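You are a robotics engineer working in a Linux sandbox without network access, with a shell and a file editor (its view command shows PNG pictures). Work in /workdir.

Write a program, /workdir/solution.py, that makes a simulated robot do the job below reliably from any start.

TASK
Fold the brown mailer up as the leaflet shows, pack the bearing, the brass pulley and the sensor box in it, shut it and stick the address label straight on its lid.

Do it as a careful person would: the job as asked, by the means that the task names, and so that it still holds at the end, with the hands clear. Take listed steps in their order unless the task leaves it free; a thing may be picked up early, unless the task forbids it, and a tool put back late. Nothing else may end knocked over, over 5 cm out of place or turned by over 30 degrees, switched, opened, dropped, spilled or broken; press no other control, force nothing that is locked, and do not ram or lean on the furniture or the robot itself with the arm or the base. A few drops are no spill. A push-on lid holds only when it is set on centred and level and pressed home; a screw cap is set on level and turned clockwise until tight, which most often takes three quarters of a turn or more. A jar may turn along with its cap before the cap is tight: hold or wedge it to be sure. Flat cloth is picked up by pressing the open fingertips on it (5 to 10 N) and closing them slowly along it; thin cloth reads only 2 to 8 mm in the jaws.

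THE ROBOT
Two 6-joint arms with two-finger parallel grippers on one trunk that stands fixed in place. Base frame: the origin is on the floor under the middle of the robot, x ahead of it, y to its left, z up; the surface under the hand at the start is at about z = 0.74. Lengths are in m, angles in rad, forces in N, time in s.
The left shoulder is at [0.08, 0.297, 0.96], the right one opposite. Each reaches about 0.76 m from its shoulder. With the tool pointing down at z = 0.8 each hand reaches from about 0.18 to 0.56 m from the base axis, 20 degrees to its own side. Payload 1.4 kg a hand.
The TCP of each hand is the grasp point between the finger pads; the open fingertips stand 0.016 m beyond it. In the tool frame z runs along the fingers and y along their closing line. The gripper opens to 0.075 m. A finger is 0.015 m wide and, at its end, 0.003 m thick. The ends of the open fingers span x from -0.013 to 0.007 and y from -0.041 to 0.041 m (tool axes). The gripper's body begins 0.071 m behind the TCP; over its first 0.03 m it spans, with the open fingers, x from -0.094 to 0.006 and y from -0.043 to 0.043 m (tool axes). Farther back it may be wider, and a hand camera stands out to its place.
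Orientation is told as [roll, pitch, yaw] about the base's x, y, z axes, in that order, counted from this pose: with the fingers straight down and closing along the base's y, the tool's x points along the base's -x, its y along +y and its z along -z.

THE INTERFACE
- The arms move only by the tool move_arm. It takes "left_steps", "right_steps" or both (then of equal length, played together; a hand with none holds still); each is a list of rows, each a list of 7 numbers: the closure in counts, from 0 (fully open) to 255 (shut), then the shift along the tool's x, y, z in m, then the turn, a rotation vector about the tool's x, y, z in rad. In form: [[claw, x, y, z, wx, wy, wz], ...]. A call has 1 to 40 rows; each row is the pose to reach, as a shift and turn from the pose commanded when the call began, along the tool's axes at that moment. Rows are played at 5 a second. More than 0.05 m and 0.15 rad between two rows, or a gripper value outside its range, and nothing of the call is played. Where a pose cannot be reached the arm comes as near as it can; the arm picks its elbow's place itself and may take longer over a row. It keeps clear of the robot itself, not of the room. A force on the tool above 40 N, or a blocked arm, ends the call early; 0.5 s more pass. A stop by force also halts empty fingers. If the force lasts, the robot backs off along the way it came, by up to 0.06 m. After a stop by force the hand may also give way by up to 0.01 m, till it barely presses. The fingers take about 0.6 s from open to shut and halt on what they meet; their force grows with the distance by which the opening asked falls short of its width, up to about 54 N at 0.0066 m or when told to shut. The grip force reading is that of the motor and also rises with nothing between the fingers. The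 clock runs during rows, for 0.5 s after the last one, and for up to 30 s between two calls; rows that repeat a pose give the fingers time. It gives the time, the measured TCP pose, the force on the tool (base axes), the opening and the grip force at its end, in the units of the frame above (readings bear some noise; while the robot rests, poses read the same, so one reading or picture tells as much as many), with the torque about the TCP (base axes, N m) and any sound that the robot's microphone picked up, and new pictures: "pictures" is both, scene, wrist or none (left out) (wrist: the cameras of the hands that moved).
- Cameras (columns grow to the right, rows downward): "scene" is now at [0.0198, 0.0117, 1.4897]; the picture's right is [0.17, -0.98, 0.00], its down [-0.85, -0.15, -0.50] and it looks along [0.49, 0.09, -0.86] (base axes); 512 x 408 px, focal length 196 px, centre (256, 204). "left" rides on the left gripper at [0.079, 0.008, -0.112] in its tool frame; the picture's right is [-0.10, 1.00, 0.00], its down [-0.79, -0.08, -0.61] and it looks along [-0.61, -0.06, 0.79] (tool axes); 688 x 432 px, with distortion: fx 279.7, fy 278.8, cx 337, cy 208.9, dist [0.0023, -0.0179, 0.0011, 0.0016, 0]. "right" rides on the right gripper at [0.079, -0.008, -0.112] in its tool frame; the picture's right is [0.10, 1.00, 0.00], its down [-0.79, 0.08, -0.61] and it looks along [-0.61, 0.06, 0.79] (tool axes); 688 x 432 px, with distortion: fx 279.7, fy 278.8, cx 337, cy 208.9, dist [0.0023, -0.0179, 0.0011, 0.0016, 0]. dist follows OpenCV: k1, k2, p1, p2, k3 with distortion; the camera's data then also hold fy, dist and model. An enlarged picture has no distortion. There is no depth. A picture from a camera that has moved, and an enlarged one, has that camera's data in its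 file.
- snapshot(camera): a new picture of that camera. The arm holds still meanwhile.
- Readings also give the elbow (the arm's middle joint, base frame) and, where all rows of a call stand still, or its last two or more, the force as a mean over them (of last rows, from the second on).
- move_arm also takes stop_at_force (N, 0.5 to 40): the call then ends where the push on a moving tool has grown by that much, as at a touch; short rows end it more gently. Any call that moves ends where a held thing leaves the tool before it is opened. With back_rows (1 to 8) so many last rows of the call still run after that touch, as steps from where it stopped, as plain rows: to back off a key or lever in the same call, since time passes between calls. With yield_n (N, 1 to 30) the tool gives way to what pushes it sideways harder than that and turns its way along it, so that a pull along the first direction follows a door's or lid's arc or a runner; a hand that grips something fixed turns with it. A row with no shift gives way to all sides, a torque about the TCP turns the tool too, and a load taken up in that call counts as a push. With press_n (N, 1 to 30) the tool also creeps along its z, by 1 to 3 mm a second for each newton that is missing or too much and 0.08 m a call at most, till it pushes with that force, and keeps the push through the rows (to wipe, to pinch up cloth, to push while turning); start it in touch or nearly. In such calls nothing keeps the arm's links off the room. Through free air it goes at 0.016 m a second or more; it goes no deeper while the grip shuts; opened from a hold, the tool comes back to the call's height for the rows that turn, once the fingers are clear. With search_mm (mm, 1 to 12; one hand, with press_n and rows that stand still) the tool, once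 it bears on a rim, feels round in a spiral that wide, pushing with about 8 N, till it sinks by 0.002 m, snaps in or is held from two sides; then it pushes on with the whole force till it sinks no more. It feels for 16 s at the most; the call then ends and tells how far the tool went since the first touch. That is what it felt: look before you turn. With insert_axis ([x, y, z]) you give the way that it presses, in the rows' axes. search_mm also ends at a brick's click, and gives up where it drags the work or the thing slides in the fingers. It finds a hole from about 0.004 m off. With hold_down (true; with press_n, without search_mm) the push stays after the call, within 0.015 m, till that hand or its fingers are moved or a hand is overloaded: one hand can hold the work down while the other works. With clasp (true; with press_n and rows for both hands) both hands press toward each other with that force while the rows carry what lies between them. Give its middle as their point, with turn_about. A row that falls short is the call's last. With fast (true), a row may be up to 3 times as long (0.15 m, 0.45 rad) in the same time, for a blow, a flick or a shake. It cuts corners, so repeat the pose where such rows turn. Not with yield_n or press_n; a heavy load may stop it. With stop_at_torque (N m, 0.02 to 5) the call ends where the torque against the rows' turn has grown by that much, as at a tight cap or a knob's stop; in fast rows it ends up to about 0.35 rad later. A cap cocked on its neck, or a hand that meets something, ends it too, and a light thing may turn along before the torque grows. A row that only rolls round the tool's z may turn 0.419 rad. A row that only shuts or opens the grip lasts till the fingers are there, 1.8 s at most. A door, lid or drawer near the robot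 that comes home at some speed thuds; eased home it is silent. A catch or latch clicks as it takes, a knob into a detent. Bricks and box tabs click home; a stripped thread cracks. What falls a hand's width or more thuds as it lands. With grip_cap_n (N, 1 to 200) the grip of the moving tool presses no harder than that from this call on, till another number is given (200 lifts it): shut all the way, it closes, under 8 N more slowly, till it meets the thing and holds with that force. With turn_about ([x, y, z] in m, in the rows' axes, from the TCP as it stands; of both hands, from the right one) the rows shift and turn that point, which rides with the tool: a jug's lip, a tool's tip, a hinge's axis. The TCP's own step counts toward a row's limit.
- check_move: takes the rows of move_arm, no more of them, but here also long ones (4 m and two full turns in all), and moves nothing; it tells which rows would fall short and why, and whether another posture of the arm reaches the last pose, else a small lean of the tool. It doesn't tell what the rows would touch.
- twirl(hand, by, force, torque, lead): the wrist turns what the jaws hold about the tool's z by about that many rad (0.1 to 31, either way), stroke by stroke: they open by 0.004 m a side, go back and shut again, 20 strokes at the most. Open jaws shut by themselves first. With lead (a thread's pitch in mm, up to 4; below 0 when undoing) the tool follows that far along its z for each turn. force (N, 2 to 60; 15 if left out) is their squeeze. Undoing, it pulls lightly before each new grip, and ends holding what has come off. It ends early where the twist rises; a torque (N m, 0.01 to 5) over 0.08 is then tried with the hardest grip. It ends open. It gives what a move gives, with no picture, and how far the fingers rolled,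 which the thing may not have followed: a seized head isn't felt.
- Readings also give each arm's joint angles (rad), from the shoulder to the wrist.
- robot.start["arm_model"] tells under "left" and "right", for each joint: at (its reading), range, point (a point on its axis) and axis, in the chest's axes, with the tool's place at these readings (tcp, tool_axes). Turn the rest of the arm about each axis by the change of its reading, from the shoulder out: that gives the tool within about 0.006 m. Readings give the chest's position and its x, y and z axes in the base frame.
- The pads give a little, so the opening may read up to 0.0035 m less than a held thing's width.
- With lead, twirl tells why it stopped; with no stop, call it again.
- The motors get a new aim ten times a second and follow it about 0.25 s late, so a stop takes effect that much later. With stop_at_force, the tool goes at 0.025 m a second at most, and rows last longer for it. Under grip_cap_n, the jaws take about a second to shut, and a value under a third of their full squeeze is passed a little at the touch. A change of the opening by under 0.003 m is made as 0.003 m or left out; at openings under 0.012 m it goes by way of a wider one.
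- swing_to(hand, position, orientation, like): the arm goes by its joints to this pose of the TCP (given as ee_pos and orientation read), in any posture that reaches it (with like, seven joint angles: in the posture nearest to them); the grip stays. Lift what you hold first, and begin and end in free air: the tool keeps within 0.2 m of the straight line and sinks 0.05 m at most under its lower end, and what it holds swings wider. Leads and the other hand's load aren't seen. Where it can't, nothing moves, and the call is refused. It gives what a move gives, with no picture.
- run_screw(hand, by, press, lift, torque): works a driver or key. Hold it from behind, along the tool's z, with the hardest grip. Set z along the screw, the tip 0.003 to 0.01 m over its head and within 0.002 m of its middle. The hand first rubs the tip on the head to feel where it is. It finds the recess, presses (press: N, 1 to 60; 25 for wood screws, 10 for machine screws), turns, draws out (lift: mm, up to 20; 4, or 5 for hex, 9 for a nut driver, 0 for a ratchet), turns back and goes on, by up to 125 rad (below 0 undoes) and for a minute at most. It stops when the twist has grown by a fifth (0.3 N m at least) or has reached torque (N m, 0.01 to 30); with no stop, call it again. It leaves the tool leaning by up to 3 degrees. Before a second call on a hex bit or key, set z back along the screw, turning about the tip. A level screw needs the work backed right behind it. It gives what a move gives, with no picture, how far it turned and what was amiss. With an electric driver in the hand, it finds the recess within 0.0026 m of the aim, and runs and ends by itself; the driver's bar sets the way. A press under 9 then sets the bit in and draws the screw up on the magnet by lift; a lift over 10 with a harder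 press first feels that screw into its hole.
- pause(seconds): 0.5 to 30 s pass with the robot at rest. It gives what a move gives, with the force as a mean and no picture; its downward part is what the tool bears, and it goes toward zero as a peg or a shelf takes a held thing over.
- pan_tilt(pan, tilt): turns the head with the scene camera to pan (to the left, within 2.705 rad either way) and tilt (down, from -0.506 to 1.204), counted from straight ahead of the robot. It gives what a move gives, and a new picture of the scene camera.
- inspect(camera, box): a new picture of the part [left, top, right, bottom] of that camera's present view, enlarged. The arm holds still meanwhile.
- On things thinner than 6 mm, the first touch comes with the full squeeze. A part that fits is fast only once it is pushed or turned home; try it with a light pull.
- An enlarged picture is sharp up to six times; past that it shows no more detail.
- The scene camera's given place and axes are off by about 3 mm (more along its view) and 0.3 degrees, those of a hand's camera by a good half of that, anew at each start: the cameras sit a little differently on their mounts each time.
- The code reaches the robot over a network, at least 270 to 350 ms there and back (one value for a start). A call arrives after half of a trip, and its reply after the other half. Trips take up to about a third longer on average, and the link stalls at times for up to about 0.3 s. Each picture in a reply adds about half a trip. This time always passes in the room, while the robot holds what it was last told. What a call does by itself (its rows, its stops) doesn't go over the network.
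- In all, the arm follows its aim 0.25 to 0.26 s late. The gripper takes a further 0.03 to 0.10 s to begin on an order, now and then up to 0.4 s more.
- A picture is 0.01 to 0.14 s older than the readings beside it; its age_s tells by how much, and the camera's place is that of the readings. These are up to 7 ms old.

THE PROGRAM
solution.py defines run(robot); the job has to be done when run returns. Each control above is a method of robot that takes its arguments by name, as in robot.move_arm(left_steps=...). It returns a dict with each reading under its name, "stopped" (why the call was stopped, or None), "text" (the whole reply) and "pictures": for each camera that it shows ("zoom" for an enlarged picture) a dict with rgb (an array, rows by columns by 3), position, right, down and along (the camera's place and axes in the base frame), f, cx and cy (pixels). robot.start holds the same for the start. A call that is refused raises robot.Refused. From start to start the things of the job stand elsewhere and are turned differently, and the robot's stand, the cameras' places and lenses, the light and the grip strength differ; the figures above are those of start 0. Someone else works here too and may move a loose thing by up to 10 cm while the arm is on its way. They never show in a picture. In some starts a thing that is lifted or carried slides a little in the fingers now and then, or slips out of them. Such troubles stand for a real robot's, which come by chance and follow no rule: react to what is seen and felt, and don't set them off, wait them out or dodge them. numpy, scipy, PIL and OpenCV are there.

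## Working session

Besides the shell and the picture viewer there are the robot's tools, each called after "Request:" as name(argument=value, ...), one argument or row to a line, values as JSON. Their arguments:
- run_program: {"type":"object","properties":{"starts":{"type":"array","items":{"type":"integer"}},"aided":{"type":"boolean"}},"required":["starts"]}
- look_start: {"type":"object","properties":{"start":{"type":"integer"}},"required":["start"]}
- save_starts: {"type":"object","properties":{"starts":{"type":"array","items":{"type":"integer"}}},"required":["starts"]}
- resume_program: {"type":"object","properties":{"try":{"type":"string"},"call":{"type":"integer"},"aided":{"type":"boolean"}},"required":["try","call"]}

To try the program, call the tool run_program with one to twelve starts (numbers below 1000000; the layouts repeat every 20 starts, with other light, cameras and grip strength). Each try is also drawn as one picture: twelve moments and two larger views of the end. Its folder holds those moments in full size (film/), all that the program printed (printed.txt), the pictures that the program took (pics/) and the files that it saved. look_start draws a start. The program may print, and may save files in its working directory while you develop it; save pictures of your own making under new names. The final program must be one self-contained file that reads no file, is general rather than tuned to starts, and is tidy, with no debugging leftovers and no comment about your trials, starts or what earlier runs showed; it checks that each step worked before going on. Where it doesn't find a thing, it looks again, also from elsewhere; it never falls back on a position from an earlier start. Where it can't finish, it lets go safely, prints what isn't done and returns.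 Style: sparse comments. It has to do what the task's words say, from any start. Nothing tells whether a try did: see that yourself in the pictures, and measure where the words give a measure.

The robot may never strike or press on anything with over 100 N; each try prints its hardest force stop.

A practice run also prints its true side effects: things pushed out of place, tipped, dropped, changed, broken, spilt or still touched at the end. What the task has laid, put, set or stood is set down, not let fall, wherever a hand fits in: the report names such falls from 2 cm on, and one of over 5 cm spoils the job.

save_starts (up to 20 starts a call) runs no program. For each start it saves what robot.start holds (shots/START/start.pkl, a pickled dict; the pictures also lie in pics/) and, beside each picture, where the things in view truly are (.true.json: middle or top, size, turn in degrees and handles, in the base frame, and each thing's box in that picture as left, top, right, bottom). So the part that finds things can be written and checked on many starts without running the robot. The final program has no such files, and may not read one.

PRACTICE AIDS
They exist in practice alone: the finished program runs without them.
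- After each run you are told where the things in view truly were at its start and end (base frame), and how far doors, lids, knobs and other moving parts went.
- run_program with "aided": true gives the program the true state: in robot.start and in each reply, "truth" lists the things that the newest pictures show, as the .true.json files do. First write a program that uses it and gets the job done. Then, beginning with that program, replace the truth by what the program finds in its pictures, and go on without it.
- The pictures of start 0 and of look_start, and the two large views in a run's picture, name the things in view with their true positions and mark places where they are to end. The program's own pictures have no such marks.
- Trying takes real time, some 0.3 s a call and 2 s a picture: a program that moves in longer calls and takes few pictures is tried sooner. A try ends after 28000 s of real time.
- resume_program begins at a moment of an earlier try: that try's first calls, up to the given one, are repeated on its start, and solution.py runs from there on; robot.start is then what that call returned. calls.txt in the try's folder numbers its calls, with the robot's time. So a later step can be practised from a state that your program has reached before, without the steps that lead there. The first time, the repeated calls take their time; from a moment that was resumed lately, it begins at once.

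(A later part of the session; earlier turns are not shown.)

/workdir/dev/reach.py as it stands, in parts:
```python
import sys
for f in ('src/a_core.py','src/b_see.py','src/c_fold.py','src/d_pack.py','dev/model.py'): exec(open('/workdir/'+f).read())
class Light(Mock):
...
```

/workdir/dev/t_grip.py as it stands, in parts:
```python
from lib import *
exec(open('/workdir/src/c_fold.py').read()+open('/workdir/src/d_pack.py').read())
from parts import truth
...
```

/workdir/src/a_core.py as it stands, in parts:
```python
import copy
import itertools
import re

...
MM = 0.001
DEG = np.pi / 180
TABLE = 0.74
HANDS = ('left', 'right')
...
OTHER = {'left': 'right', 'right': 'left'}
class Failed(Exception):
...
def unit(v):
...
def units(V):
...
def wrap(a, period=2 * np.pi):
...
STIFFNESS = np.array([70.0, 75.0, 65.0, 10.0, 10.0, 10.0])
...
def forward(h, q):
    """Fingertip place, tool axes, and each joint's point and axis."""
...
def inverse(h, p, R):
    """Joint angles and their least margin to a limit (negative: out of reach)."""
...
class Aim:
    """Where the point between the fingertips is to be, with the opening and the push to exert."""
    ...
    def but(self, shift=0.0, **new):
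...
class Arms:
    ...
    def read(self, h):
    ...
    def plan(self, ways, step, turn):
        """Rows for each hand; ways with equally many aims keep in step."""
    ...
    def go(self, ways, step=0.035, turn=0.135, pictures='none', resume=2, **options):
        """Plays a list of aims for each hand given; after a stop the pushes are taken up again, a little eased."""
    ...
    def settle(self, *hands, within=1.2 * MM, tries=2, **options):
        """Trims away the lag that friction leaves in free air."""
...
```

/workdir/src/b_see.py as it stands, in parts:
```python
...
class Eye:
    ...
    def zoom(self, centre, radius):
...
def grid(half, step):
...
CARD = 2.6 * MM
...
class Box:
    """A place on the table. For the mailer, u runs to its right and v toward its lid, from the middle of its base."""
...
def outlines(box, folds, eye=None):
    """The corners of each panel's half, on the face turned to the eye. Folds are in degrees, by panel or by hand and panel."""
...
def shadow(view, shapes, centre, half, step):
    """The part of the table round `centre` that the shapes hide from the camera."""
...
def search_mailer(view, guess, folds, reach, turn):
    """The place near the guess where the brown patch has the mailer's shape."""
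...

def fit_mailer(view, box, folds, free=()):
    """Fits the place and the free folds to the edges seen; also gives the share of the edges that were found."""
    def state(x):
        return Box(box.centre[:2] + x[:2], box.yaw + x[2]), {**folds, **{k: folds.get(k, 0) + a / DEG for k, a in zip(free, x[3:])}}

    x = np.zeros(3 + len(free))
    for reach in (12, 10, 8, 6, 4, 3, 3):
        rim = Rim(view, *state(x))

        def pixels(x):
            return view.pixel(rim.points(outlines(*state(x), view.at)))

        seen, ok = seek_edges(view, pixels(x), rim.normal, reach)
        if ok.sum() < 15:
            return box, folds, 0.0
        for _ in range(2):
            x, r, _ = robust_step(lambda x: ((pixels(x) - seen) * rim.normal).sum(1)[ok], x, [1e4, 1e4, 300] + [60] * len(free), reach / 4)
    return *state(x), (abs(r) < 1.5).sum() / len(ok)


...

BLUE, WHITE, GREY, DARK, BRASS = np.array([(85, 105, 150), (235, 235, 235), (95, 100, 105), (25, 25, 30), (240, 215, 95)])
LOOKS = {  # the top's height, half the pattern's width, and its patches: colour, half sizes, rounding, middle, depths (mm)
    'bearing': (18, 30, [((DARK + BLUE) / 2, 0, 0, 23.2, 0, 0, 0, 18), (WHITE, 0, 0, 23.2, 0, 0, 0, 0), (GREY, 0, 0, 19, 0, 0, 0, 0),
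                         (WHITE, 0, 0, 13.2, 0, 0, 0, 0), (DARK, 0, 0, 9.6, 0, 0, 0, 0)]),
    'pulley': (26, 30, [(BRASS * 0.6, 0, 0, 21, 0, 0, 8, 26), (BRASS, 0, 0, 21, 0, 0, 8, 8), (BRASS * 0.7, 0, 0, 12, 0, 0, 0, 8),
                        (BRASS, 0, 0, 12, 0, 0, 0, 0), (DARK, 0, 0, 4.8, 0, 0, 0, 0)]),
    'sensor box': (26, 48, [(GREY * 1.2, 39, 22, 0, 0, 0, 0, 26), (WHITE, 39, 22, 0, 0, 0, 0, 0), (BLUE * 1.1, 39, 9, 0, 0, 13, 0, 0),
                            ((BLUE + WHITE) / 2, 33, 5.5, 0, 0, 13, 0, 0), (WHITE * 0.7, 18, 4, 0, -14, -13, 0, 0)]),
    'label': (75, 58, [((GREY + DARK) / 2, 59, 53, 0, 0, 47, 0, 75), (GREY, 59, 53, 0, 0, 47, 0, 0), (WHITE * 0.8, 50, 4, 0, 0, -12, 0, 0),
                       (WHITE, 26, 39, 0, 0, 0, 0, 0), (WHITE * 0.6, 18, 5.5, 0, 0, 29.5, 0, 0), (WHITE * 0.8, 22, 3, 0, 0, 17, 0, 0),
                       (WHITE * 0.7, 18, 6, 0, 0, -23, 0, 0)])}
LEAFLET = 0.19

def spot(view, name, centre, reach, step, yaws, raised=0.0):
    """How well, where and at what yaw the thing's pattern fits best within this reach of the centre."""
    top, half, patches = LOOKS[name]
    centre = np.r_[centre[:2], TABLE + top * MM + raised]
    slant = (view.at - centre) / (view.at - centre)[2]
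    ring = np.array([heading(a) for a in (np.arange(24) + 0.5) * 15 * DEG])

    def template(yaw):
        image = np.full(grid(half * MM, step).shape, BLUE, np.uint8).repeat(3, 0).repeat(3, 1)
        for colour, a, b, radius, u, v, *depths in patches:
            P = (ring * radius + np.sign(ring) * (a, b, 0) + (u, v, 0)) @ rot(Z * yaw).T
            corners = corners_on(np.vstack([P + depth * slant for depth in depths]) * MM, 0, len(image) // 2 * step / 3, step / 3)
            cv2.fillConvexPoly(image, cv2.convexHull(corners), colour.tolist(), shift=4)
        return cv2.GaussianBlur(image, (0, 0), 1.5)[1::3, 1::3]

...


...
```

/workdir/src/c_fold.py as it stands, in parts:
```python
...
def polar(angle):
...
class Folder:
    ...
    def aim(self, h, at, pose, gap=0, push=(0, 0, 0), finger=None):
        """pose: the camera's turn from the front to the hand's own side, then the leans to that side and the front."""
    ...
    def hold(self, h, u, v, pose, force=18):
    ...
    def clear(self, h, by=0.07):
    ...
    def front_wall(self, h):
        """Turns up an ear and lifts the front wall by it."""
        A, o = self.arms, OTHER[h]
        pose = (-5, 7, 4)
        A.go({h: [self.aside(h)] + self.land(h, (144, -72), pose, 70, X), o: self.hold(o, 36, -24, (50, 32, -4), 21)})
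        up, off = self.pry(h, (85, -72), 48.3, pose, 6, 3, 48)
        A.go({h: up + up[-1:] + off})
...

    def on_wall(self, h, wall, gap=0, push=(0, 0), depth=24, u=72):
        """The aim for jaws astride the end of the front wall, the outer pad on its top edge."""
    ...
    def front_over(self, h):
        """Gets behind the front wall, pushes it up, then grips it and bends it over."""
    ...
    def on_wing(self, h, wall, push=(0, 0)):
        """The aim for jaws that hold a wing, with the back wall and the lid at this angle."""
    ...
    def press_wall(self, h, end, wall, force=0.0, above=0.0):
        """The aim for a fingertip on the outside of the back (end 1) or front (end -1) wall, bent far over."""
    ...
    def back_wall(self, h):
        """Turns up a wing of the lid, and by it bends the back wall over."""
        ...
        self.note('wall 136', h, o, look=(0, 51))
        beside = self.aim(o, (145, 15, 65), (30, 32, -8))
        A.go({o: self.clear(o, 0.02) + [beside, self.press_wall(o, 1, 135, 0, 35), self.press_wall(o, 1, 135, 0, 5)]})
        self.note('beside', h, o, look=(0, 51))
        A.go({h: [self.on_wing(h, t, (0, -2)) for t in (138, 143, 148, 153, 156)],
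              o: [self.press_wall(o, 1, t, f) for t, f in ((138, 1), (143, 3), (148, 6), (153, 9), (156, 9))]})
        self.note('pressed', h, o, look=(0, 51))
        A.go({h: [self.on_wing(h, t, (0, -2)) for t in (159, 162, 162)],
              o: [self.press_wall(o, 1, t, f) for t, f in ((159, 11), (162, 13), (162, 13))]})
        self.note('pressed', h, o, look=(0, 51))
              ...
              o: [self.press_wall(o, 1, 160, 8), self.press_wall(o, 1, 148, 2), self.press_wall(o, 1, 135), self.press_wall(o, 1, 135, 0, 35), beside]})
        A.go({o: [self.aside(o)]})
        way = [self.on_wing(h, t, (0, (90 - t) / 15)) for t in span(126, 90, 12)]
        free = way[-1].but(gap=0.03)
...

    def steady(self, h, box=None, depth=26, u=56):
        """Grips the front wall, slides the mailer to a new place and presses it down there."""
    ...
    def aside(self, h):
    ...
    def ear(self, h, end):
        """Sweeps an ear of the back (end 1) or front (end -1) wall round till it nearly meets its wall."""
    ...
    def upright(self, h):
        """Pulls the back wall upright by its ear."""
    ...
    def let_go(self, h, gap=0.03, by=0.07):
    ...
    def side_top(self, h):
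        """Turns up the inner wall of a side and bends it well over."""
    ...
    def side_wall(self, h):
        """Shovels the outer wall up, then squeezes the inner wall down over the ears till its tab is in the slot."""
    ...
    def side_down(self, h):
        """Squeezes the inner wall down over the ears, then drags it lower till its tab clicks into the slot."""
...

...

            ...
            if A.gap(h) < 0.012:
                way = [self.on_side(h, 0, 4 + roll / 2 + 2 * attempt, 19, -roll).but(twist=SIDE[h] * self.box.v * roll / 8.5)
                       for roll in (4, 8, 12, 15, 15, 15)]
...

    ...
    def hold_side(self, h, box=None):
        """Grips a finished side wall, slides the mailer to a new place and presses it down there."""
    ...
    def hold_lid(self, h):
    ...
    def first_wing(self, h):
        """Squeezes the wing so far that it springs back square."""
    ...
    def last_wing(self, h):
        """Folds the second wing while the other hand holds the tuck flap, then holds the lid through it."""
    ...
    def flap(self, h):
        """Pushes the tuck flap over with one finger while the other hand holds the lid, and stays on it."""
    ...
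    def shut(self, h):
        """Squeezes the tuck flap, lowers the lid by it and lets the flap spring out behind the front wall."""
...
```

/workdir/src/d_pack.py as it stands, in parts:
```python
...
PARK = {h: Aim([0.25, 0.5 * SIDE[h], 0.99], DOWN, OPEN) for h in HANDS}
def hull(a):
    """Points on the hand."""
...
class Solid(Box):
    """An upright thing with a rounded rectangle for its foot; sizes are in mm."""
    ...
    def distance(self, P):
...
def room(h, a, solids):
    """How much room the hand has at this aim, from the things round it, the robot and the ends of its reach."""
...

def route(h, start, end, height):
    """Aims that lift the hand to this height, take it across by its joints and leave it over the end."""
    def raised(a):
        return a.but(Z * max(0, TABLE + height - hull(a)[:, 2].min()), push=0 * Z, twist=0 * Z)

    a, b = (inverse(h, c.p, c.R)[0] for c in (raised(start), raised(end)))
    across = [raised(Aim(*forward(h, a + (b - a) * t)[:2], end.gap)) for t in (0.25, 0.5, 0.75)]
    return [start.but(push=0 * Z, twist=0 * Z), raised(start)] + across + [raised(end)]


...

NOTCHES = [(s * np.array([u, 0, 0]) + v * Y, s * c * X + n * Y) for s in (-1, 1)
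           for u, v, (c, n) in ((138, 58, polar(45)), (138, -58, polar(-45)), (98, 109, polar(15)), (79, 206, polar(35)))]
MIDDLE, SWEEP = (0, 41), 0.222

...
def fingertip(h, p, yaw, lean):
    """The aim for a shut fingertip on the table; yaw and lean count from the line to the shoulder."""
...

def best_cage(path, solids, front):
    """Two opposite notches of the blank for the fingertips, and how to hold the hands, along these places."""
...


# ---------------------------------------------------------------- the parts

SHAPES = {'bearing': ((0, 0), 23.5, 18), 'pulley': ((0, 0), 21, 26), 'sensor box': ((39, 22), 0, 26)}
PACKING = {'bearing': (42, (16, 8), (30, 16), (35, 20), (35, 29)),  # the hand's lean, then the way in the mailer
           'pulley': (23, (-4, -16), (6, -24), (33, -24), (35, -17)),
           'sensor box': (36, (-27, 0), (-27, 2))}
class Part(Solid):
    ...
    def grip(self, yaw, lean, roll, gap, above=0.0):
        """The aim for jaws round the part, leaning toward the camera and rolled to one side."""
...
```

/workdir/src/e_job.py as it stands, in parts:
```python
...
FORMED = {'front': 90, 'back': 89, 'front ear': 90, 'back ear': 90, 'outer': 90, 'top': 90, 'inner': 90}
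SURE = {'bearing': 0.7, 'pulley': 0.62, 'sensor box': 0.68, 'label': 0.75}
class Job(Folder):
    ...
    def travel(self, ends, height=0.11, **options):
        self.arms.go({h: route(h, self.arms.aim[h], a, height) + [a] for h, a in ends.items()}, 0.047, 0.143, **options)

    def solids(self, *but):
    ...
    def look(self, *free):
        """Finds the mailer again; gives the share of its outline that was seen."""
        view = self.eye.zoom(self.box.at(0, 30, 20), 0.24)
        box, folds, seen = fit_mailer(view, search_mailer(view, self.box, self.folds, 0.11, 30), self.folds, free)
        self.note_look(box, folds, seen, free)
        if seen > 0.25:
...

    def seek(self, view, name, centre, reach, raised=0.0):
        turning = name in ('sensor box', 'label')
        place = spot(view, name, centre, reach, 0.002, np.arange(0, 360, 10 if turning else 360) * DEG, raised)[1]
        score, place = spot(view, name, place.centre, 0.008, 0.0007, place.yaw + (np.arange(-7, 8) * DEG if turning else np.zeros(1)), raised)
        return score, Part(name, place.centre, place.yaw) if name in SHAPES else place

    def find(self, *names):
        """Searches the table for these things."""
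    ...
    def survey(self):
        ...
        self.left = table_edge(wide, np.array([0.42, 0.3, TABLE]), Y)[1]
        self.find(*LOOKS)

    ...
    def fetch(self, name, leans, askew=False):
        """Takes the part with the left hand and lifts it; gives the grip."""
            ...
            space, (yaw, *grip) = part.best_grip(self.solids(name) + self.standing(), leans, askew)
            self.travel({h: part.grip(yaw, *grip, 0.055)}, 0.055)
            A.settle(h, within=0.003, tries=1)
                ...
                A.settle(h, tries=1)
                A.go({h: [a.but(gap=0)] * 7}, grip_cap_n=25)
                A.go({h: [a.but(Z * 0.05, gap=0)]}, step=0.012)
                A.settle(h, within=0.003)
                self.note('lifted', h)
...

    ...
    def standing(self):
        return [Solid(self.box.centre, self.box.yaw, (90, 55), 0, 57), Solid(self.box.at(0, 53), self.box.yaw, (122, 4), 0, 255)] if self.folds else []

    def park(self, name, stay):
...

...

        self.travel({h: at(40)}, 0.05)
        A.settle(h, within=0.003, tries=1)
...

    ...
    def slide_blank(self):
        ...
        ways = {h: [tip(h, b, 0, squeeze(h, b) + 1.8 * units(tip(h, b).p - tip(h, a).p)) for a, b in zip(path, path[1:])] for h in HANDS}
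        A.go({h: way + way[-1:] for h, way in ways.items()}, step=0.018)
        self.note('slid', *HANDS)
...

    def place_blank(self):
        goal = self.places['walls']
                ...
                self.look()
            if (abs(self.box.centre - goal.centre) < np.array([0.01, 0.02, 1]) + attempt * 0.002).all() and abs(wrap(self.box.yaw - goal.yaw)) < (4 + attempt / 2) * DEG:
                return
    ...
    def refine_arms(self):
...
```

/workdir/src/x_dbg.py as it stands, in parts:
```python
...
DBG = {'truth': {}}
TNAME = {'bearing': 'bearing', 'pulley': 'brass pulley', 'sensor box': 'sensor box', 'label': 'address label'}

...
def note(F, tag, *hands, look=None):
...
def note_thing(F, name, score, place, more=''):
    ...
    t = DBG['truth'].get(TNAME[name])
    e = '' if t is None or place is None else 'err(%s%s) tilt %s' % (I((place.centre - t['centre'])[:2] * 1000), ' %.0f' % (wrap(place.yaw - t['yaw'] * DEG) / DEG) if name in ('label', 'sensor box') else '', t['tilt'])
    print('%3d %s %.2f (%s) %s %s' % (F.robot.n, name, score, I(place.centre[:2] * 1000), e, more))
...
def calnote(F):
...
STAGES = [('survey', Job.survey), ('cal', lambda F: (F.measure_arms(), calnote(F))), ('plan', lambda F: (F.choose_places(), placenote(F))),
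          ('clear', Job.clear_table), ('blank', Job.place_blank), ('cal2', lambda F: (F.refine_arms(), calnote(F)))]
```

```bash
cd /workdir; ls -d runs/08[0-3]* runs/07[6-9]*; ls runs/083*/pics | tail -20; ./lg 083 '' 30
```

```text
runs/076_start1
runs/077_start1
runs/078_start1
runs/079_start1
runs/080_start1
runs/081_start1
runs/082_start1
runs/083_start22
runs/083_start26
runs/083_start27
runs/083_start29
runs/083_start34
runs/083_start37
003_zoom.json
003_zoom.png
004_zoom.json
004_zoom.png
005_zoom.json
005_zoom.png
006_scene.json
006_scene.png
007_zoom.json
007_zoom.png
008_zoom.json
008_zoom.png
009_zoom.json
009_zoom.png
010_zoom.json
010_zoom.png
011_zoom.json
011_zoom.png
012_scene.json
012_scene.png
## 083_start22
 | [0.414, 0.085, 0.741] yaw 118.0 tilt 0
 | [0.414, 0.085, 0.741] yaw 118.0 tilt 0
 | [0.414, 0.085, 0.741] yaw 118.0 tilt 0
 | [0.414, 0.085, 0.741] yaw 118.0 tilt 0
 | [0.414, 0.085, 0.741] yaw 118.0 tilt 0
## 083_start26
 | [0.325, -0.153, 0.741] yaw -30.0 tilt 0
 | [0.325, -0.153, 0.741] yaw -30.0 tilt 0
 | [0.325, -0.153, 0.741] yaw -30.0 tilt 0
 | [0.325, -0.153, 0.741] yaw -30.0 tilt 0
 | [0.325, -0.153, 0.741] yaw -30.0 tilt 0
## 083_start27
 | [0.345, -0.092, 0.741] yaw 57.0 tilt 0
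 | [0.345, -0.092, 0.741] yaw 57.0 tilt 0
 | [0.345, -0.092, 0.741] yaw 57.0 tilt 0
 | [0.345, -0.092, 0.741] yaw 57.0 tilt 0
 | [0.345, -0.092, 0.741] yaw 57.0 tilt 0
## 083_start29
 | [0.269, -0.191, 0.741] yaw -70.0 tilt 0
 | [0.269, -0.191, 0.741] yaw -70.0 tilt 0
 | [0.269, -0.191, 0.741] yaw -70.0 tilt 0
 | [0.269, -0.191, 0.741] yaw -70.0 tilt 0
 | [0.269, -0.191, 0.741] yaw -70.0 tilt 0
## 083_start34
 | [0.405, 0.072, 0.741] yaw -100.0 tilt 0
 | [0.405, 0.072, 0.741] yaw -100.0 tilt 0
 | [0.405, 0.072, 0.741] yaw -100.0 tilt 0
 | [0.405, 0.072, 0.741] yaw -100.0 tilt 0
 | [0.405, 0.072, 0.741] yaw -100.0 tilt 0
## 083_start37
 | [0.459, -0.06, 0.741] yaw -116.0 tilt 0
 | [0.459, -0.06, 0.741] yaw -116.0 tilt 0
 | [0.459, -0.06, 0.741] yaw -116.0 tilt 0
 | [0.459, -0.06, 0.741] yaw -116.0 tilt 0
 | [0.459, -0.06, 0.741] yaw -116.0 tilt 0
```

```bash
cd /workdir; cp -r src src_old2; python3 - <<'E'
import re
p='src/d_pack.py'; s=open(p).read()
a=s.index('NOTCHES = '); b=s.index('MIDDLE, SWEEP')
s=s[:a]+'''NOTCHES = [(np.array([s * u, v, 0]), np.r_[polar(way), 0] * (s, 1, 0), np.cos(cone * DEG)) for s in (-1, 1)  # place, way out, width
           for u, v, way, cone in ((138, 58, 45, 40), (138, -58, -45, 40), (98, 109, 15, 50), (79, 206, 35, 30))]
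'''+s[b:]
a=s.index('def best_cage'); b=s.index('# ---------------------------------------------------------------- the parts')
s=s[:a]+'''def glide(h, a, way):
    """Near 1 where a fingertip slides freely this way, 0 where friction makes the soft arm dig it in."""
    p, _, points, axes = forward(h, inverse(h, a.p, a.R)[0])
    J = np.cross(axes, p - points)
    give = J.T @ (J[:, 2] / STIFFNESS)
    return 1 - give @ units(way) / give[2]


def best_cage(path, solids, front):
    """Two opposite notches of the blank for the fingertips, and how to hold the hands, along these places."""
    holds = {}
    for (k, (at, out, _)), h in itertools.product(enumerate(NOTCHES), HANDS):
        tips = [path[0].at(*at + 20 * out)] + [box.at(*at) for box in path]
        options = []
        for pose in itertools.product((-40, 0, 40, 80), (-8, 0, 10, 22, 34)):
            aims = [fingertip(h, p, *pose) for p in tips]
            free = min(glide(h, a, b.p - a.p) for a, b in zip(aims[1:], aims[2:]))
            space = min(0.02, (free - 0.25) / 15, (min(p[0] for p in tips) - front - 0.012) / 2, *(room(h, a, solids) for a in aims))
            options.append((space - abs(pose[1] - 5) / 1e4 - abs(pose[0]) / 1e5, pose, np.array([hull(a) for a in aims])))
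        holds[h, k] = sorted(options, key=lambda o: -o[0])[:4]
    best = (-np.inf, None)
    for i, j in itertools.permutations(range(len(NOTCHES)), 2):
        line = unit(NOTCHES[i][0] - NOTCHES[j][0])
        opposed = min(line @ NOTCHES[i][1] - NOTCHES[i][2], -line @ NOTCHES[j][1] - NOTCHES[j][2])
        if opposed > 0 and min(box.R[1] @ line for box in path) > 0.2:
            for a, b in itertools.product(holds['left', i], holds['right', j]):
                apart = np.linalg.norm(a[2][:, :, None] - b[2][:, None], axis=-1).min()
                score = min(a[0], b[0], (apart - 0.04) / 2) + opposed / 100 + (a[0] + b[0]) / 10
                best = max(best, (score, {'left': (NOTCHES[i][:2], a[1]), 'right': (NOTCHES[j][:2], b[1])}), key=lambda c: c[0])
    return best


'''+s[b:]
open(p,'w').write(s)
E
cd dev; sed -i 's/^Folder.note=.*/Folder.note=lambda *a,**k:None/' t_plan.py; (python3 t_plan.py 0 1 2 3 4 5 6 7 8 9 > /tmp/p1.txt & python3 t_plan.py 10 11 12 13 14 15 16 17 18 19 > /tmp/p2.txt; wait); cat /tmp/p1.txt /tmp/p2.txt | grep -v stay
```

```text
0 {'walls': '355 50 -90', 'right': '405 70 -90', 'left': '405 -10 -90'} 396 50 t 5.8
    [26: turn 0/0 clear 40/55 -98 109 0 0;98 109 40 10] t 2.3
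1 {'walls': '355 30 -90', 'right': '405 30 -90', 'left': '405 -10 -90'} 396 30 t 6.1
    [26: turn 9/9 clear 26/38 -98 109 0 10;98 109 40 0] t 2.7
2 {'walls': '355 30 -90', 'right': '405 30 -90', 'left': '405 -10 -90'} 396 30 t 7.3
    [20: turn 70/152 clear 56/91 138 -58 -40 0;-79 206 40 0] [25: turn 82/82 clear 112/61 -138 -58 0 10;98 109 40 0] t 21.1
3 {'walls': '355 50 -90', 'right': '395 50 -90', 'left': '405 -10 -90'} 396 50 t 6.0
    [25: turn 24/24 clear 72/75 -138 -58 0 0;138 58 0 0] t 3.4
4 {'walls': '355 70 -90', 'right': '405 90 -90', 'left': '405 30 -90'} 396 70 t 6.1
    [25: turn 56/56 clear 22/26 -138 -58 0 0;138 58 0 0] t 5.1
5 {'walls': '385 30 -98', 'right': '405 30 -90', 'left': '405 -10 -90'} 426 24 t 5.7
    [25: turn -20/-43 clear 33/54 -138 58 0 0;138 -58 0 0] [11: turn -23/-23 clear 59/46 -98 109 40 0;98 109 80 10] t 12.2
6 {'walls': '305 30 -82', 'right': '395 30 -90', 'left': '405 -10 -90'} 336 36 t 6.5
    [26: turn -52/-52 clear 49/9 -98 109 0 0;138 -58 0 0] t 6.2
7 {'walls': '355 30 -90', 'right': '405 30 -90', 'left': '405 -10 -90'} 396 30 t 6.0
    [10: turn -70/-147 clear 126/34 79 206 -40 0;-138 -58 0 0] [26: turn -77/-77 clear 55/35 -98 109 0 0;138 -58 0 10] t 23.2
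8 {'walls': '395 30 -98', 'right': '405 30 -90', 'left': '405 -10 -90'} 436 24 t 5.8
    [25: turn -20/-39 clear 41/55 -138 58 0 0;138 -58 0 0] [11: turn -19/-19 clear 55/42 -79 206 80 34;98 109 80 10] t 9.1
9 {'walls': '315 -30 -82', 'right': '405 30 -90', 'left': '405 -10 -90'} 336 -24 t 5.8
    [25: turn -12/-12 clear 47/0 -98 109 0 0;138 -58 0 -8] t 4.4
10 {'walls': '355 70 -90', 'right': '405 30 -90', 'left': '405 -10 -90'} 396 70 t 5.7
    [21: turn 45/146 clear 119/67 138 -58 0 0;-79 206 0 -8] [19: turn 101/101 clear 70/33 -138 -58 80 10;138 58 0 0] t 31.6
11 {'walls': '345 30 -90', 'right': '405 30 -90', 'left': '405 -10 -90'} 386 30 t 5.5
    [26: turn -40/-40 clear 56/20 -98 109 0 0;138 -58 0 0] t 4.3
12 {'walls': '355 30 -90', 'right': '405 30 -90', 'left': '405 -10 -90'} 396 30 t 5.7
    [23: turn 70/162 clear 40/30 138 -58 -40 22;-79 206 0 0] [25: turn 92/92 clear 82/26 -138 -58 80 10;98 109 40 0] t 24.4
13 {'walls': '345 50 -90', 'right': '405 90 -90', 'left': '405 30 -90'} 386 50 t 5.5
    [24: turn -70/-161 clear 42/25 98 109 0 0;-138 -58 0 0] [22: turn -91/-91 clear 53/34 -98 109 0 0;138 -58 0 22] t 19.8
14 {'walls': '395 50 -98', 'right': '405 30 -90', 'left': '405 -10 -90'} 436 44 t 7.1
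    [26: turn 2/2 clear 45/62 -98 109 0 10;98 109 -40 10] t 1.8
15 {'walls': '355 30 -90', 'right': '405 30 -90', 'left': '405 -10 -90'} 396 30 t 5.6
    [26: turn -18/-18 clear 26/35 -98 109 0 10;98 109 40 10] t 2.5
16 {'walls': '355 90 -90', 'right': '395 130 -90', 'left': '405 90 -90'} 396 100 t 5.9
    [17: turn 110/110 clear 7/11 -138 -58 80 22;98 109 80 0] t 6.3
17 {'walls': '355 30 -90', 'right': '405 30 -90', 'left': '405 -10 -90'} 396 30 t 5.3
    [23: turn 26/26 clear 29/56 -138 -58 0 0;98 109 40 0] t 5.3
18 {'walls': '355 30 -90', 'right': '405 30 -90', 'left': '405 -10 -90'} 396 30 t 7.3
    [23: turn 8/8 clear 9/37 -138 -58 0 10;98 109 -40 10] t 3.2
19 {'walls': '355 30 -90', 'right': '405 30 -90', 'left': '405 -10 -90'} 396 30 t 6.1
    [24: turn 9/9 clear 6/36 -98 109 80 22;98 109 0 10] t 3.0
```

```bash
cd /workdir; python3 - <<'E'
p='src/a_core.py'; s=open(p).read()
s=s.replace('import copy\n','import copy\nimport functools\n'); open(p,'w').write(s)

p='src/d_pack.py'; s=open(p).read()
a=s.index('    holds = {}\n'); b=s.index('    best = (-np.inf, None)\n    for i, j')
s=s[:a]+'''    @functools.cache
    def holds(h, k):
        at, out, _ = NOTCHES[k]
        tips, options = [path[0].at(*at + 20 * out)] + [box.at(*at) for box in path], []
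        for pose in itertools.product((-40, 0, 40, 80), (-8, 0, 10, 22, 34)):
            aims = [fingertip(h, p, *pose) for p in tips]
            free = min(glide(h, a, b.p - a.p) for a, b in zip(aims[1:], aims[2:]))
            space = min(0.02, (free - 0.25) / 15, (min(p[0] for p in tips) - front - 0.012) / 2)
            if space > -0.01:
                space = min(space, *(room(h, a, solids) for a in aims))
            options.append((space - abs(pose[1] - 5) / 1e4 - abs(pose[0]) / 1e5, pose, np.array([hull(a) for a in aims])))
        return sorted(options, key=lambda o: -o[0])[:4]

'''+s[b:]
s=s.replace("itertools.product(holds['left', i], holds['right', j])","itertools.product(holds('left', i), holds('right', j))")
s=s.replace('''def route(h, start, end, height):
    """Aims that lift the hand to this height, take it across by its joints and leave it over the end."""
    def raised(a):
        return a.but(Z * max(0, TABLE + height - hull(a)[:, 2].min()), push=0 * Z, twist=0 * Z)

    a, b = (inverse(h, c.p, c.R)[0] for c in (raised(start), raised(end)))
    across = [raised(Aim(*forward(h, a + (b - a) * t)[:2], end.gap)) for t in (0.25, 0.5, 0.75)]
    return [start.but(push=0 * Z, twist=0 * Z), raised(start)] + across + [raised(end)]
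''','''def route(h, start, end, height, solids):
    """Aims that lift the hand to this height, or higher where things are in the way, and take it by its joints over the end."""
    def raised(a, height):
        return a.but(Z * max(0, TABLE + height - hull(a)[:, 2].min()), push=0 * Z, twist=0 * Z)

    def across(height):
        a, b = (inverse(h, raised(c, height).p, c.R)[0] for c in (start, end))
        return [raised(Aim(*forward(h, a + (b - a) * t)[:2], end.gap), height) for t in (0.2, 0.4, 0.6, 0.8)]

    def space(height):
        return min([0.01] + [s.distance(hull(a)) for a in across(height) for s in solids]) - height / 50

    height = max(height + np.array([0, 0.025, 0.05, 0.09]), key=space)
    return [start.but(push=0 * Z, twist=0 * Z), raised(start, height)] + across(height) + [raised(end, height)]
''')
s+='''

def on_label(at, way, slope, gap):
    """The aim for jaws that hold the label's near end by its faces, sloping down that way and a little askew."""
    across, along = np.cross(Z, way), np.cos(slope * DEG) * way - np.sin(slope * DEG) * Z
    y, z = np.cross(across, along), polar(-30) @ (along, across)
    return Aim(at, np.column_stack([np.cross(y, z), y, z]), gap * MM)
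'''
open(p,'w').write(s)

p='src/b_see.py'; s=open(p).read()
s=s.replace('''def fit_mailer(''','''def scan_folds(view, box, folds, free):
    """The angles of the free folds that match the brown patch best; in doubt they stay as they were expected."""
    image = view.plan(view.brown, box.centre, 0.3, 0.002)

    def match(name, angle):
        return (image * shadow(view, outlines(box, {**folds, name: angle}), box.centre, 0.3, 0.002)).sum() - abs(angle - folds.get(name, 0))

    for name in free:
        folds = {**folds, name: max(range(0, 111, 3), key=lambda angle: match(name, angle))}
    return folds


def fit_mailer(''')
s=s.replace("""    'label': (75, 58, [((GREY + DARK) / 2, 59, 53, 0, 0, 47, 0, 75), (GREY, 59, 53, 0, 0, 47, 0, 0), (WHITE * 0.8, 50, 4, 0, 0, -12, 0, 0),
                       (WHITE, 26, 39, 0, 0, 0, 0, 0), (WHITE * 0.6, 18, 5.5, 0, 0, 29.5, 0, 0), (WHITE * 0.8, 22, 3, 0, 0, 17, 0, 0),
                       (WHITE * 0.7, 18, 6, 0, 0, -23, 0, 0)])}""","""    'label': (75, 58, [((GREY + DARK) / 2, 59, 53, 0, 0, 47, 0, 75), (GREY, 59, 53, 0, 0, 47, 0, 0), (WHITE * 0.8, 50, 4, 0, 0, -12, 0, 0), *PRINT]),
    'stuck label': (54, 46, [(BROWN, 70, 70, 0, 0, 0, 0, 0), *PRINT])}""")
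s=s.replace("""BLUE, WHITE, GREY, DARK, BRASS = np.array([(85, 105, 150), (235, 235, 235), (95, 100, 105), (25, 25, 30), (240, 215, 95)])
""","""BLUE, WHITE, GREY, DARK, BRASS, BROWN = np.array([(85, 105, 150), (235, 235, 235), (95, 100, 105), (25, 25, 30), (240, 215, 95), (215, 175, 125)])
PRINT = [(WHITE, 26, 39, 0, 0, 0, 0, 0), (WHITE * 0.6, 18, 5.5, 0, 0, 29.5, 0, 0), (WHITE * 0.8, 22, 3, 0, 0, 17, 0, 0), (WHITE * 0.7, 18, 6, 0, 0, -23, 0, 0)]
""")
s=s.replace("def spot(view, name, centre, reach, step, yaws, raised=0.0):","def spot(view, name, centre, reach, step, yaws, packed=False):")
s=s.replace("TABLE + top * MM + raised]","TABLE + top * MM + CARD * packed]")
s=s.replace("grid(half * MM, step).shape, BLUE, np.uint8)","grid(half * MM, step).shape, BROWN * 0.7 if packed else BLUE, np.uint8)")
open(p,'w').write(s)

p='src/c_fold.py'; s=open(p).read()
a=s.index("        beside = self.aim(o, (145, 15, 65)"); b=s.index("        A.go({o: [self.aside(o)]})\n        way = [self.on_wing(h, t, (0, (90 - t) / 15))")
s=s[:a]+'''        beside = self.aim(o, (145, 15, 65), (30, 32, -8))
        A.go({o: self.clear(o, 0.02) + [beside, self.press_wall(o, 1, 135, 0, 35), self.press_wall(o, 1, 135, 0, 5)]})
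        presses = (138, 1), (143, 3), (148, 6), (153, 9), (157, 10), (160, 12), (163, 14), (166, 16), (168, 17), (168, 17), (168, 17)
        A.go({h: [self.on_wing(h, t, (0, -2)) for t, _ in presses], o: [self.press_wall(o, 1, t, f) for t, f in presses]})
        self.note('pressed', h, o, look=(0, 51))
        A.go({h: [self.on_wing(h, t, (0, -2.5)) for t in (160, 148, 136, 136, 136)],
              o: [self.press_wall(o, 1, 160, 8), self.press_wall(o, 1, 148, 2), self.press_wall(o, 1, 135), self.press_wall(o, 1, 135, 0, 35), beside]})
'''+s[b:]
s=s.replace("""        A, o = self.arms, OTHER[h]
        start = self.on_wall(h, 15, 70)""","""        A, o = self.arms, OTHER[h]
        if not A.aim[o].push.any():
            A.go({o: self.hold(o, 36, -24, (50, 32, -4), 21)})
        start = self.on_wall(h, 15, 70)""")
s=s.replace("4 + roll / 2 + 2 * attempt","7 + roll / 2 + 2 * attempt")
s+='''
    def press_lid(self, h):
        a = self.aim(h, (0, -36, 51), (90, 25, 5))
        way = [a.but(Z * z * MM) for z in (70, 45, 35, 28, 22, 16, 11, 7, 3.5, 0)] + [a.but(push=-Z * f) for f in (2, 4, 7, 7, 3, 1.5, 0)]
        self.arms.go({h: way + [a.but(Z * z * MM) for z in (3, 6, 10, 15, 20, 30, 40, 70)] + [self.aside(h)]})

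    def shove(self, box):
        """Pushes the mailer on to a new place with a fingertip of each hand on its front wall."""
        def way(h, places):
            return [self.aim(h, (60, v, z), (90, 22, 8)) for v, z in places]
        ways = {h: [self.aside(h)] + way(h, ((-76, 90), (-74, 32), (-58, 30))) for h in HANDS}
        self.box = box
        self.arms.go({h: ways[h] + way(h, ((-57, 30), (-57, 30), (-72, 32), (-75, 90))) + [self.aside(h)] for h in HANDS}, step=0.02)
'''
open(p,'w').write(s)

p='src/e_job.py'; s=open(p).read()
s=s.replace('''        self.arms.go({h: route(h, self.arms.aim[h], a, height) + [a] for h, a in ends.items()}, 0.047, 0.143, **options)
''','''        solids = self.solids(*SHAPES) + self.standing() if self.things else []
        return self.arms.go({h: route(h, self.arms.aim[h], a, height, solids) + [a] for h, a in ends.items()}, 0.047, 0.143, **options)
''')
s=s.replace('''        box, folds, seen = fit_mailer(view, search_mailer(view, self.box, self.folds, 0.11, 30), self.folds, free)
''','''        box = search_mailer(view, self.box, self.folds, 0.11, 30)
        folds = scan_folds(view, box, self.folds, free)
        if any(abs(folds[name] - self.folds.get(name, 0)) > 15 for name in free):
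            box = search_mailer(view, self.box, folds, 0.11, 30)
            folds = scan_folds(view, box, folds, free)
        box, folds, seen = fit_mailer(view, box, folds, free)
''')
s=s.replace('''    def seek(self, view, name, centre, reach, raised=0.0):
        turning = name in ('sensor box', 'label')
        place = spot(view, name, centre, reach, 0.002, np.arange(0, 360, 10 if turning else 360) * DEG, raised)[1]
        score, place = spot(view, name, place.centre, 0.008, 0.0007, place.yaw + (np.arange(-7, 8) * DEG if turning else np.zeros(1)), raised)''',
'''    def seek(self, view, name, centre, reach, packed=False):
        turning = name not in ('bearing', 'pulley')
        place = spot(view, name, centre, reach, 0.002, np.arange(0, 360, 10 if turning else 360) * DEG, packed)[1]
        score, place = spot(view, name, place.centre, 0.008, 0.0007, place.yaw + (np.arange(-7, 8) * DEG if turning else np.zeros(1)), packed)''')
s=s.replace("self.find(*LOOKS)","self.find(*SURE)")
s=s.replace("self.travel({h: part.grip(yaw, *grip, 0.055)}, 0.055)","self.travel({h: part.grip(yaw, *grip, 0.055), 'right': PARK['right']}, 0.055)")
s=s.replace('''                A.go({h: [a.but(gap=0)] * 7}, grip_cap_n=25)
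                A.go({h: [a.but(Z * 0.05, gap=0)]}, step=0.012)
''','''                A.go({h: [a.but(gap=0)] * 7}, grip_cap_n=40 if part.round else 25)
                self.note('shut', h)
                A.go({h: [a.but(Z * 0.036, gap=0)]}, step=0.012)
''')
s=s.replace("self.travel({h: at(40)}, 0.05)","self.travel({h: at(36)}, 0.04, resume=0)")
a=s.index("        A.go({h: way + way[-1:] for h, way in ways.items()}, step=0.018)"); b=s.index("    def place_blank")
s=s[:a]+'''        if A.go({h: way + way[-1:] for h, way in ways.items()}, step=0.018, resume=0):
            self.note('slid', *HANDS)
            A.go({h: [A.aim[h].but(0.8 * np.clip(A.aim[h].p - A.pose(h)[0], -0.015, 0.015) * (1, 1, 0))] * 2 for h in HANDS}, resume=0)
            self.note('trimmed', *HANDS)
        ends = {h: A.aim[h].but(p=A.pose(h)[0] + 0.006 * path[-1].R @ cage[h][0][1], push=0 * Z) for h in HANDS}
        A.go({h: [a.but(push=-Z), a, a.but(Z * 0.01), a.but(Z * 0.04)] for h, a in ends.items()})
        self.box = path[-1]

'''+s[b:]
s=s.replace("np.array([0.01, 0.02, 1]) + attempt * 0.002).all() and abs(wrap(self.box.yaw - goal.yaw)) < (4 + attempt / 2) * DEG","np.array([0.011, 0.022, 1]) + attempt * 0.003).all() and abs(wrap(self.box.yaw - goal.yaw)) < (5 + attempt) * DEG")
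s=s.replace("return [Solid(self.box.centre, self.box.yaw, (90, 55), 0, 57), Solid(self.box.at(0, 53), self.box.yaw, (122, 4), 0, 255)] if self.folds else []",
"""box, lid = Solid(self.box.centre, self.box.yaw, (90, 55), 0, 57), Solid(self.box.at(0, 53), self.box.yaw, (122, 4), 0, 210)
        return [] if self.folds.get('back', 0) < 45 else [box] if self.folds.get('lid', 0) > 60 else [box, lid]""")
s+='''
    # ---- folding

    def stand_aside(self, *hands):
        self.arms.go({h: self.clear(h, 0.04) + [self.aside(h)] for h in hands})

    def raise_front(self):
        h = 'right'
        self.stand_aside(*HANDS)
        for _ in range(5):
            self.look('front', 'right front ear')
            if self.folds['front'] > 55:
                self.folds['front'] = 74
                return
            if self.folds['front'] < 12:
                self.front_wall(h)
                self.folds.update({'front': 25, 'right front ear': 28})
            else:
                self.front_over(h)
                self.folds['front'] = 74
            self.arms.go({h: [self.aside(h)]})
        raise Failed('the front wall does not stay up')

    def raise_back(self):
        for _ in range(2):
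            self.back_wall('right')
            self.folds.update({'back': 86, 'right wing': 30})
            self.stand_aside(*HANDS)
            self.look('back', 'lid', 'right wing')
            if self.folds['back'] > 65:
                return
        raise Failed('the back wall does not stay up')

    def fold_ears(self, h):
        for end in (1, -1, 1)[:3 if h == 'right' else 2]:
            self.ear(h, end)
        self.folds.update({f'{h} front ear': 88, f'{h} back ear': 88})
        if h == 'right':
            self.upright(h)
        self.arms.go({h: [self.aside(h)]})
        self.look('back', 'lid')

    def fold_side(self, h):
        self.side_top(h)
        self.side_wall(h)
        self.side_down(h)
        self.folds.update({f'{h} outer': 90, f'{h} top': 90, f'{h} inner': 90})

    def take_front(self):
        self.steady('left', self.places['right'])
        self.folds['front'] = 88
        self.look('back', 'lid')

    def change_hands(self):
        self.let_go('left')
        self.look('back', 'lid')
        self.hold_side('right', self.places['left'])
        self.look('back', 'lid')

    def set_for_packing(self):
        self.stand_aside('left')
        self.hold_side('right', self.places['lid'])
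        self.let_go('right')
        self.folds.update(FORMED)
        self.look('back', 'lid', 'left outer', 'right outer')

    # ---- packing

    def stow(self, name):
        """Takes the held part into the mailer and sets it down there."""
        A, h, part = self.arms, 'left', self.things[name]
        lean, entry, *path, end = PACKING[name]

        def at(place, z, gap=0):
            return Part(name, self.box.at(*place)).grip(self.box.yaw + np.pi / 2, lean, 0, gap, CARD + z * MM)

        self.travel({h: at((-215, entry[1] - 18), 34)}, 0.04, resume=0)
        self.note('beside', h)
        if not self.holds(part):
            return
        A.go({h: [at((-170, entry[1] - 18), 74), at((entry[0] - 20, entry[1] - 14), 74), at(entry, 66)]}, step=0.025, resume=0)
        A.settle(h)
        self.note('over', h)
        if self.holds(part):
            A.go({h: [at(entry, 12)]}, step=0.012)
            A.settle(h)
            A.go({h: [at(place, 12) for place in (*path, end, end)]}, step=0.008)
            self.note('there', h)
            A.go({h: [at(end, z) for z in (7, 3, 0, -3, -5, -5)]})
            self.note('down', h)
            wide = part.width + 0.008
            way = [at(end, -4, wide)] * 4 + [at(end, 14, wide), at((end[0] * 0.7, end[1] - 14), 40, wide), at((end[0] * 0.6, min(end[1], 0) - 30), 80, wide)]
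            A.go({h: way}, step=0.015)

    def packed(self, name):
        score, place = self.seek(self.eye.zoom(self.box.at(0, 0, 20), 0.12), name, self.box.centre, 0.07, True)
        self.note_thing(name, score, place, 'at %s' % np.round((place.centre - self.box.centre) @ self.box.R / MM)[:2])
        return score > 0.4

    def pack(self, name):
        for _ in range(4):
            self.fetch(name, PACKING[name][:1])
            self.stow(name)
            self.travel({'left': PARK['left']}, 0.07)
            self.look('lid')
            if self.packed(name):
                del self.things[name]
                return
            self.find(name)
        raise Failed(f'the {name} cannot be packed')

    # ---- the lid and the label

    def fold_wings(self):
        self.travel({h: self.aside(h) for h in HANDS})
        self.hold_lid('left')
        self.note('lid held', 'left')
        self.first_wing('right')
        self.last_wing('left')

    def close_lid(self):
        self.shut('right')
        self.folds.update({'lid': 88, 'flap': 90, 'left wing': 90, 'right wing': 90})
        self.look('lid')
        self.press_lid('right')
        self.look('lid')

    def take_label(self):
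        A, h, label = self.arms, 'right', self.things['label']
        solids = self.standing() + [self.leaflet, Solid(label.at(0, 47), label.yaw, (60, 54), 0, 75)]

        def at(slope, back=0.0):
            a = on_label(label.at(0, -28, 74.5), label.v, slope, 28)
            return a.but(-a.R[:, 2] * back)

        slope = max(range(10, 46, 5), key=lambda t: min(0.006, room(h, at(t), solids), room(h, at(t, 0.035), solids)) - abs(t - 20) / 1e4)
        self.note('slope %d room %.0f' % (slope, 1000 * room(h, at(slope, 0.035), solids)))
        self.travel({h: at(slope, 0.035)}, 0.1)
        A.settle(h)
        A.go({h: [at(slope)]}, step=0.012, pictures='wrist')
        A.settle(h)
        self.note('at label', h)
        held = at(slope).but(gap=0)
        A.go({h: [held] * 6}, grip_cap_n=20)
        A.go({h: [held.but(Z * 0.015)]}, step=0.005)
        A.go({h: [held.but(Z * 0.06 - label.v * 0.02)]}, step=0.01, pictures='wrist')
        self.note('label up', h)

    def lay_label(self):
        A, h, o, way = self.arms, 'right', 'left', self.box.v
        far = self.box.at(18, 41, 54)

        def at(slope, gap=0, back=0):
            a = on_label(far + 0.069 * (np.sin(slope * DEG) * Z - np.cos(slope * DEG) * way) - way * back * MM, way, 24, gap)
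            return a.but(-a.R[:, 1] * gap * MM / 2)

        self.travel({h: at(29).but(Z * 0.04)}, 0.12)
        A.go({h: [at(29).but(Z * 0.014)]}, pictures='wrist')
        A.settle(h)
        self.eye.zoom(self.box.at(0, 0, 54), 0.1)
        A.go({h: [at(29), at(20), at(12), at(12)]}, step=0.005)
        self.note('label down', h)
        pin = self.aim(o, (-18, 22, 54), (90, 33, -5))
        A.go({o: [self.aside(o)] + [pin.but(Z * z * MM) for z in (60, 22, 11, 7, 3.5, 0)] + [pin.but(push=-Z * f) for f in (1, 2, 4, 10)]})
        A.go({h: [at(12, 12)] * 4 + [at(12, 12, 40)]}, step=0.005)
        self.note('label free', h, o)
        self.travel({h: PARK[h].but(gap=0.012)})
        self.eye.zoom(self.box.at(0, 0, 54), 0.1)

    def rub_label(self):
        h, way = 'left', []
        for u, vs in ((-18, (22, 0, -16, -30)), (-1, (-30, -10, 12, 34)), (-35, (34, 12, -10, -30))):
            for v in vs:
                a = self.aim(h, (u, v, 54), (90, 30, -5))
                way += [a.but(Z * 0.012), a.but(Z * 0.003), a.but(push=-Z * 3), a.but(push=-Z * 6), a, a.but(Z * 0.012)]
        self.arms.go({h: self.clear(h, 0.012) + way})
        self.travel(PARK)
        self.look('lid')
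        score, place = self.seek(self.eye.zoom(self.box.at(0, 0, 54), 0.12), 'stuck label', self.box.centre, 0.06)
        self.note_thing('stuck label', score, place, 'at %s askew %.1f' % (np.round((place.centre - self.box.centre) @ self.box.R / MM)[:2], wrap(place.yaw - self.box.yaw) / DEG))
'''
open(p,'w').write(s)

p='src/x_dbg.py'; s=open(p).read()
s=s.replace("'label': 'address label'}","'label': 'address label', 'stuck label': 'address label'}")
s=s.replace("if name in ('label', 'sensor box')","if name in ('label', 'sensor box', 'stuck label')")
s=s.replace("""('cal2', lambda F: (F.refine_arms(), calnote(F)))]""","""('cal2', lambda F: (F.refine_arms(), calnote(F))),
          ('front', Job.raise_front), ('back', Job.raise_back), ('take', Job.take_front), ('ears1', lambda F: F.fold_ears('right')), ('side1', lambda F: F.fold_side('right')),
          ('swap', Job.change_hands), ('ears2', lambda F: F.fold_ears('left')), ('side2', lambda F: F.fold_side('left')), ('set', Job.set_for_packing),
          ('bearing', lambda F: F.pack('bearing')), ('pulley', lambda F: F.pack('pulley')), ('sensor', lambda F: F.pack('sensor box')),
          ('wings', Job.fold_wings), ('flap', lambda F: F.flap('right')), ('shut', Job.close_lid),
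          ('shove', lambda F: (F.shove(Box((0.45, 0.02), -90 * DEG)), F.look('lid'))), ('label', Job.take_label), ('lay', Job.lay_label), ('rub', Job.rub_label)]""")
open(p,'w').write(s)
E
./mk back; cd dev; time python3 t_plan.py 2 7
```

```text
2 {'walls': '355 30 -90', 'right': '405 30 -90', 'left': '405 -10 -90'} 396 30 t 6.1
   stay s | p sp 17 g(2 15 0 75)->(560 300 0) | b sp 15 g(351 28 0 75)->(340 360 0) rooms 14 39 19 t 4.7
    [20: turn 70/152 clear 56/91 138 -58 -40 0;-79 206 40 0] [25: turn 82/82 clear 112/61 -138 -58 0 10;98 109 40 0] t 3.3
7 {'walls': '355 30 -90', 'right': '405 30 -90', 'left': '405 -10 -90'} 396 30 t 6.3
   stay ps | b sp 13 g(356 15 0 75)->(380 440 0) rooms 23 28 37 t 2.4
    [10: turn -70/-147 clear 126/34 79 206 -40 0;-138 -58 0 0] [26: turn -77/-77 clear 55/35 -98 109 0 0;138 -58 0 10] t 3.3
real	0m28.259s
user	0m25.499s
sys	0m0.605s
```

```bash
cd /workdir; ./mk rub
```

```text
(no output)
```

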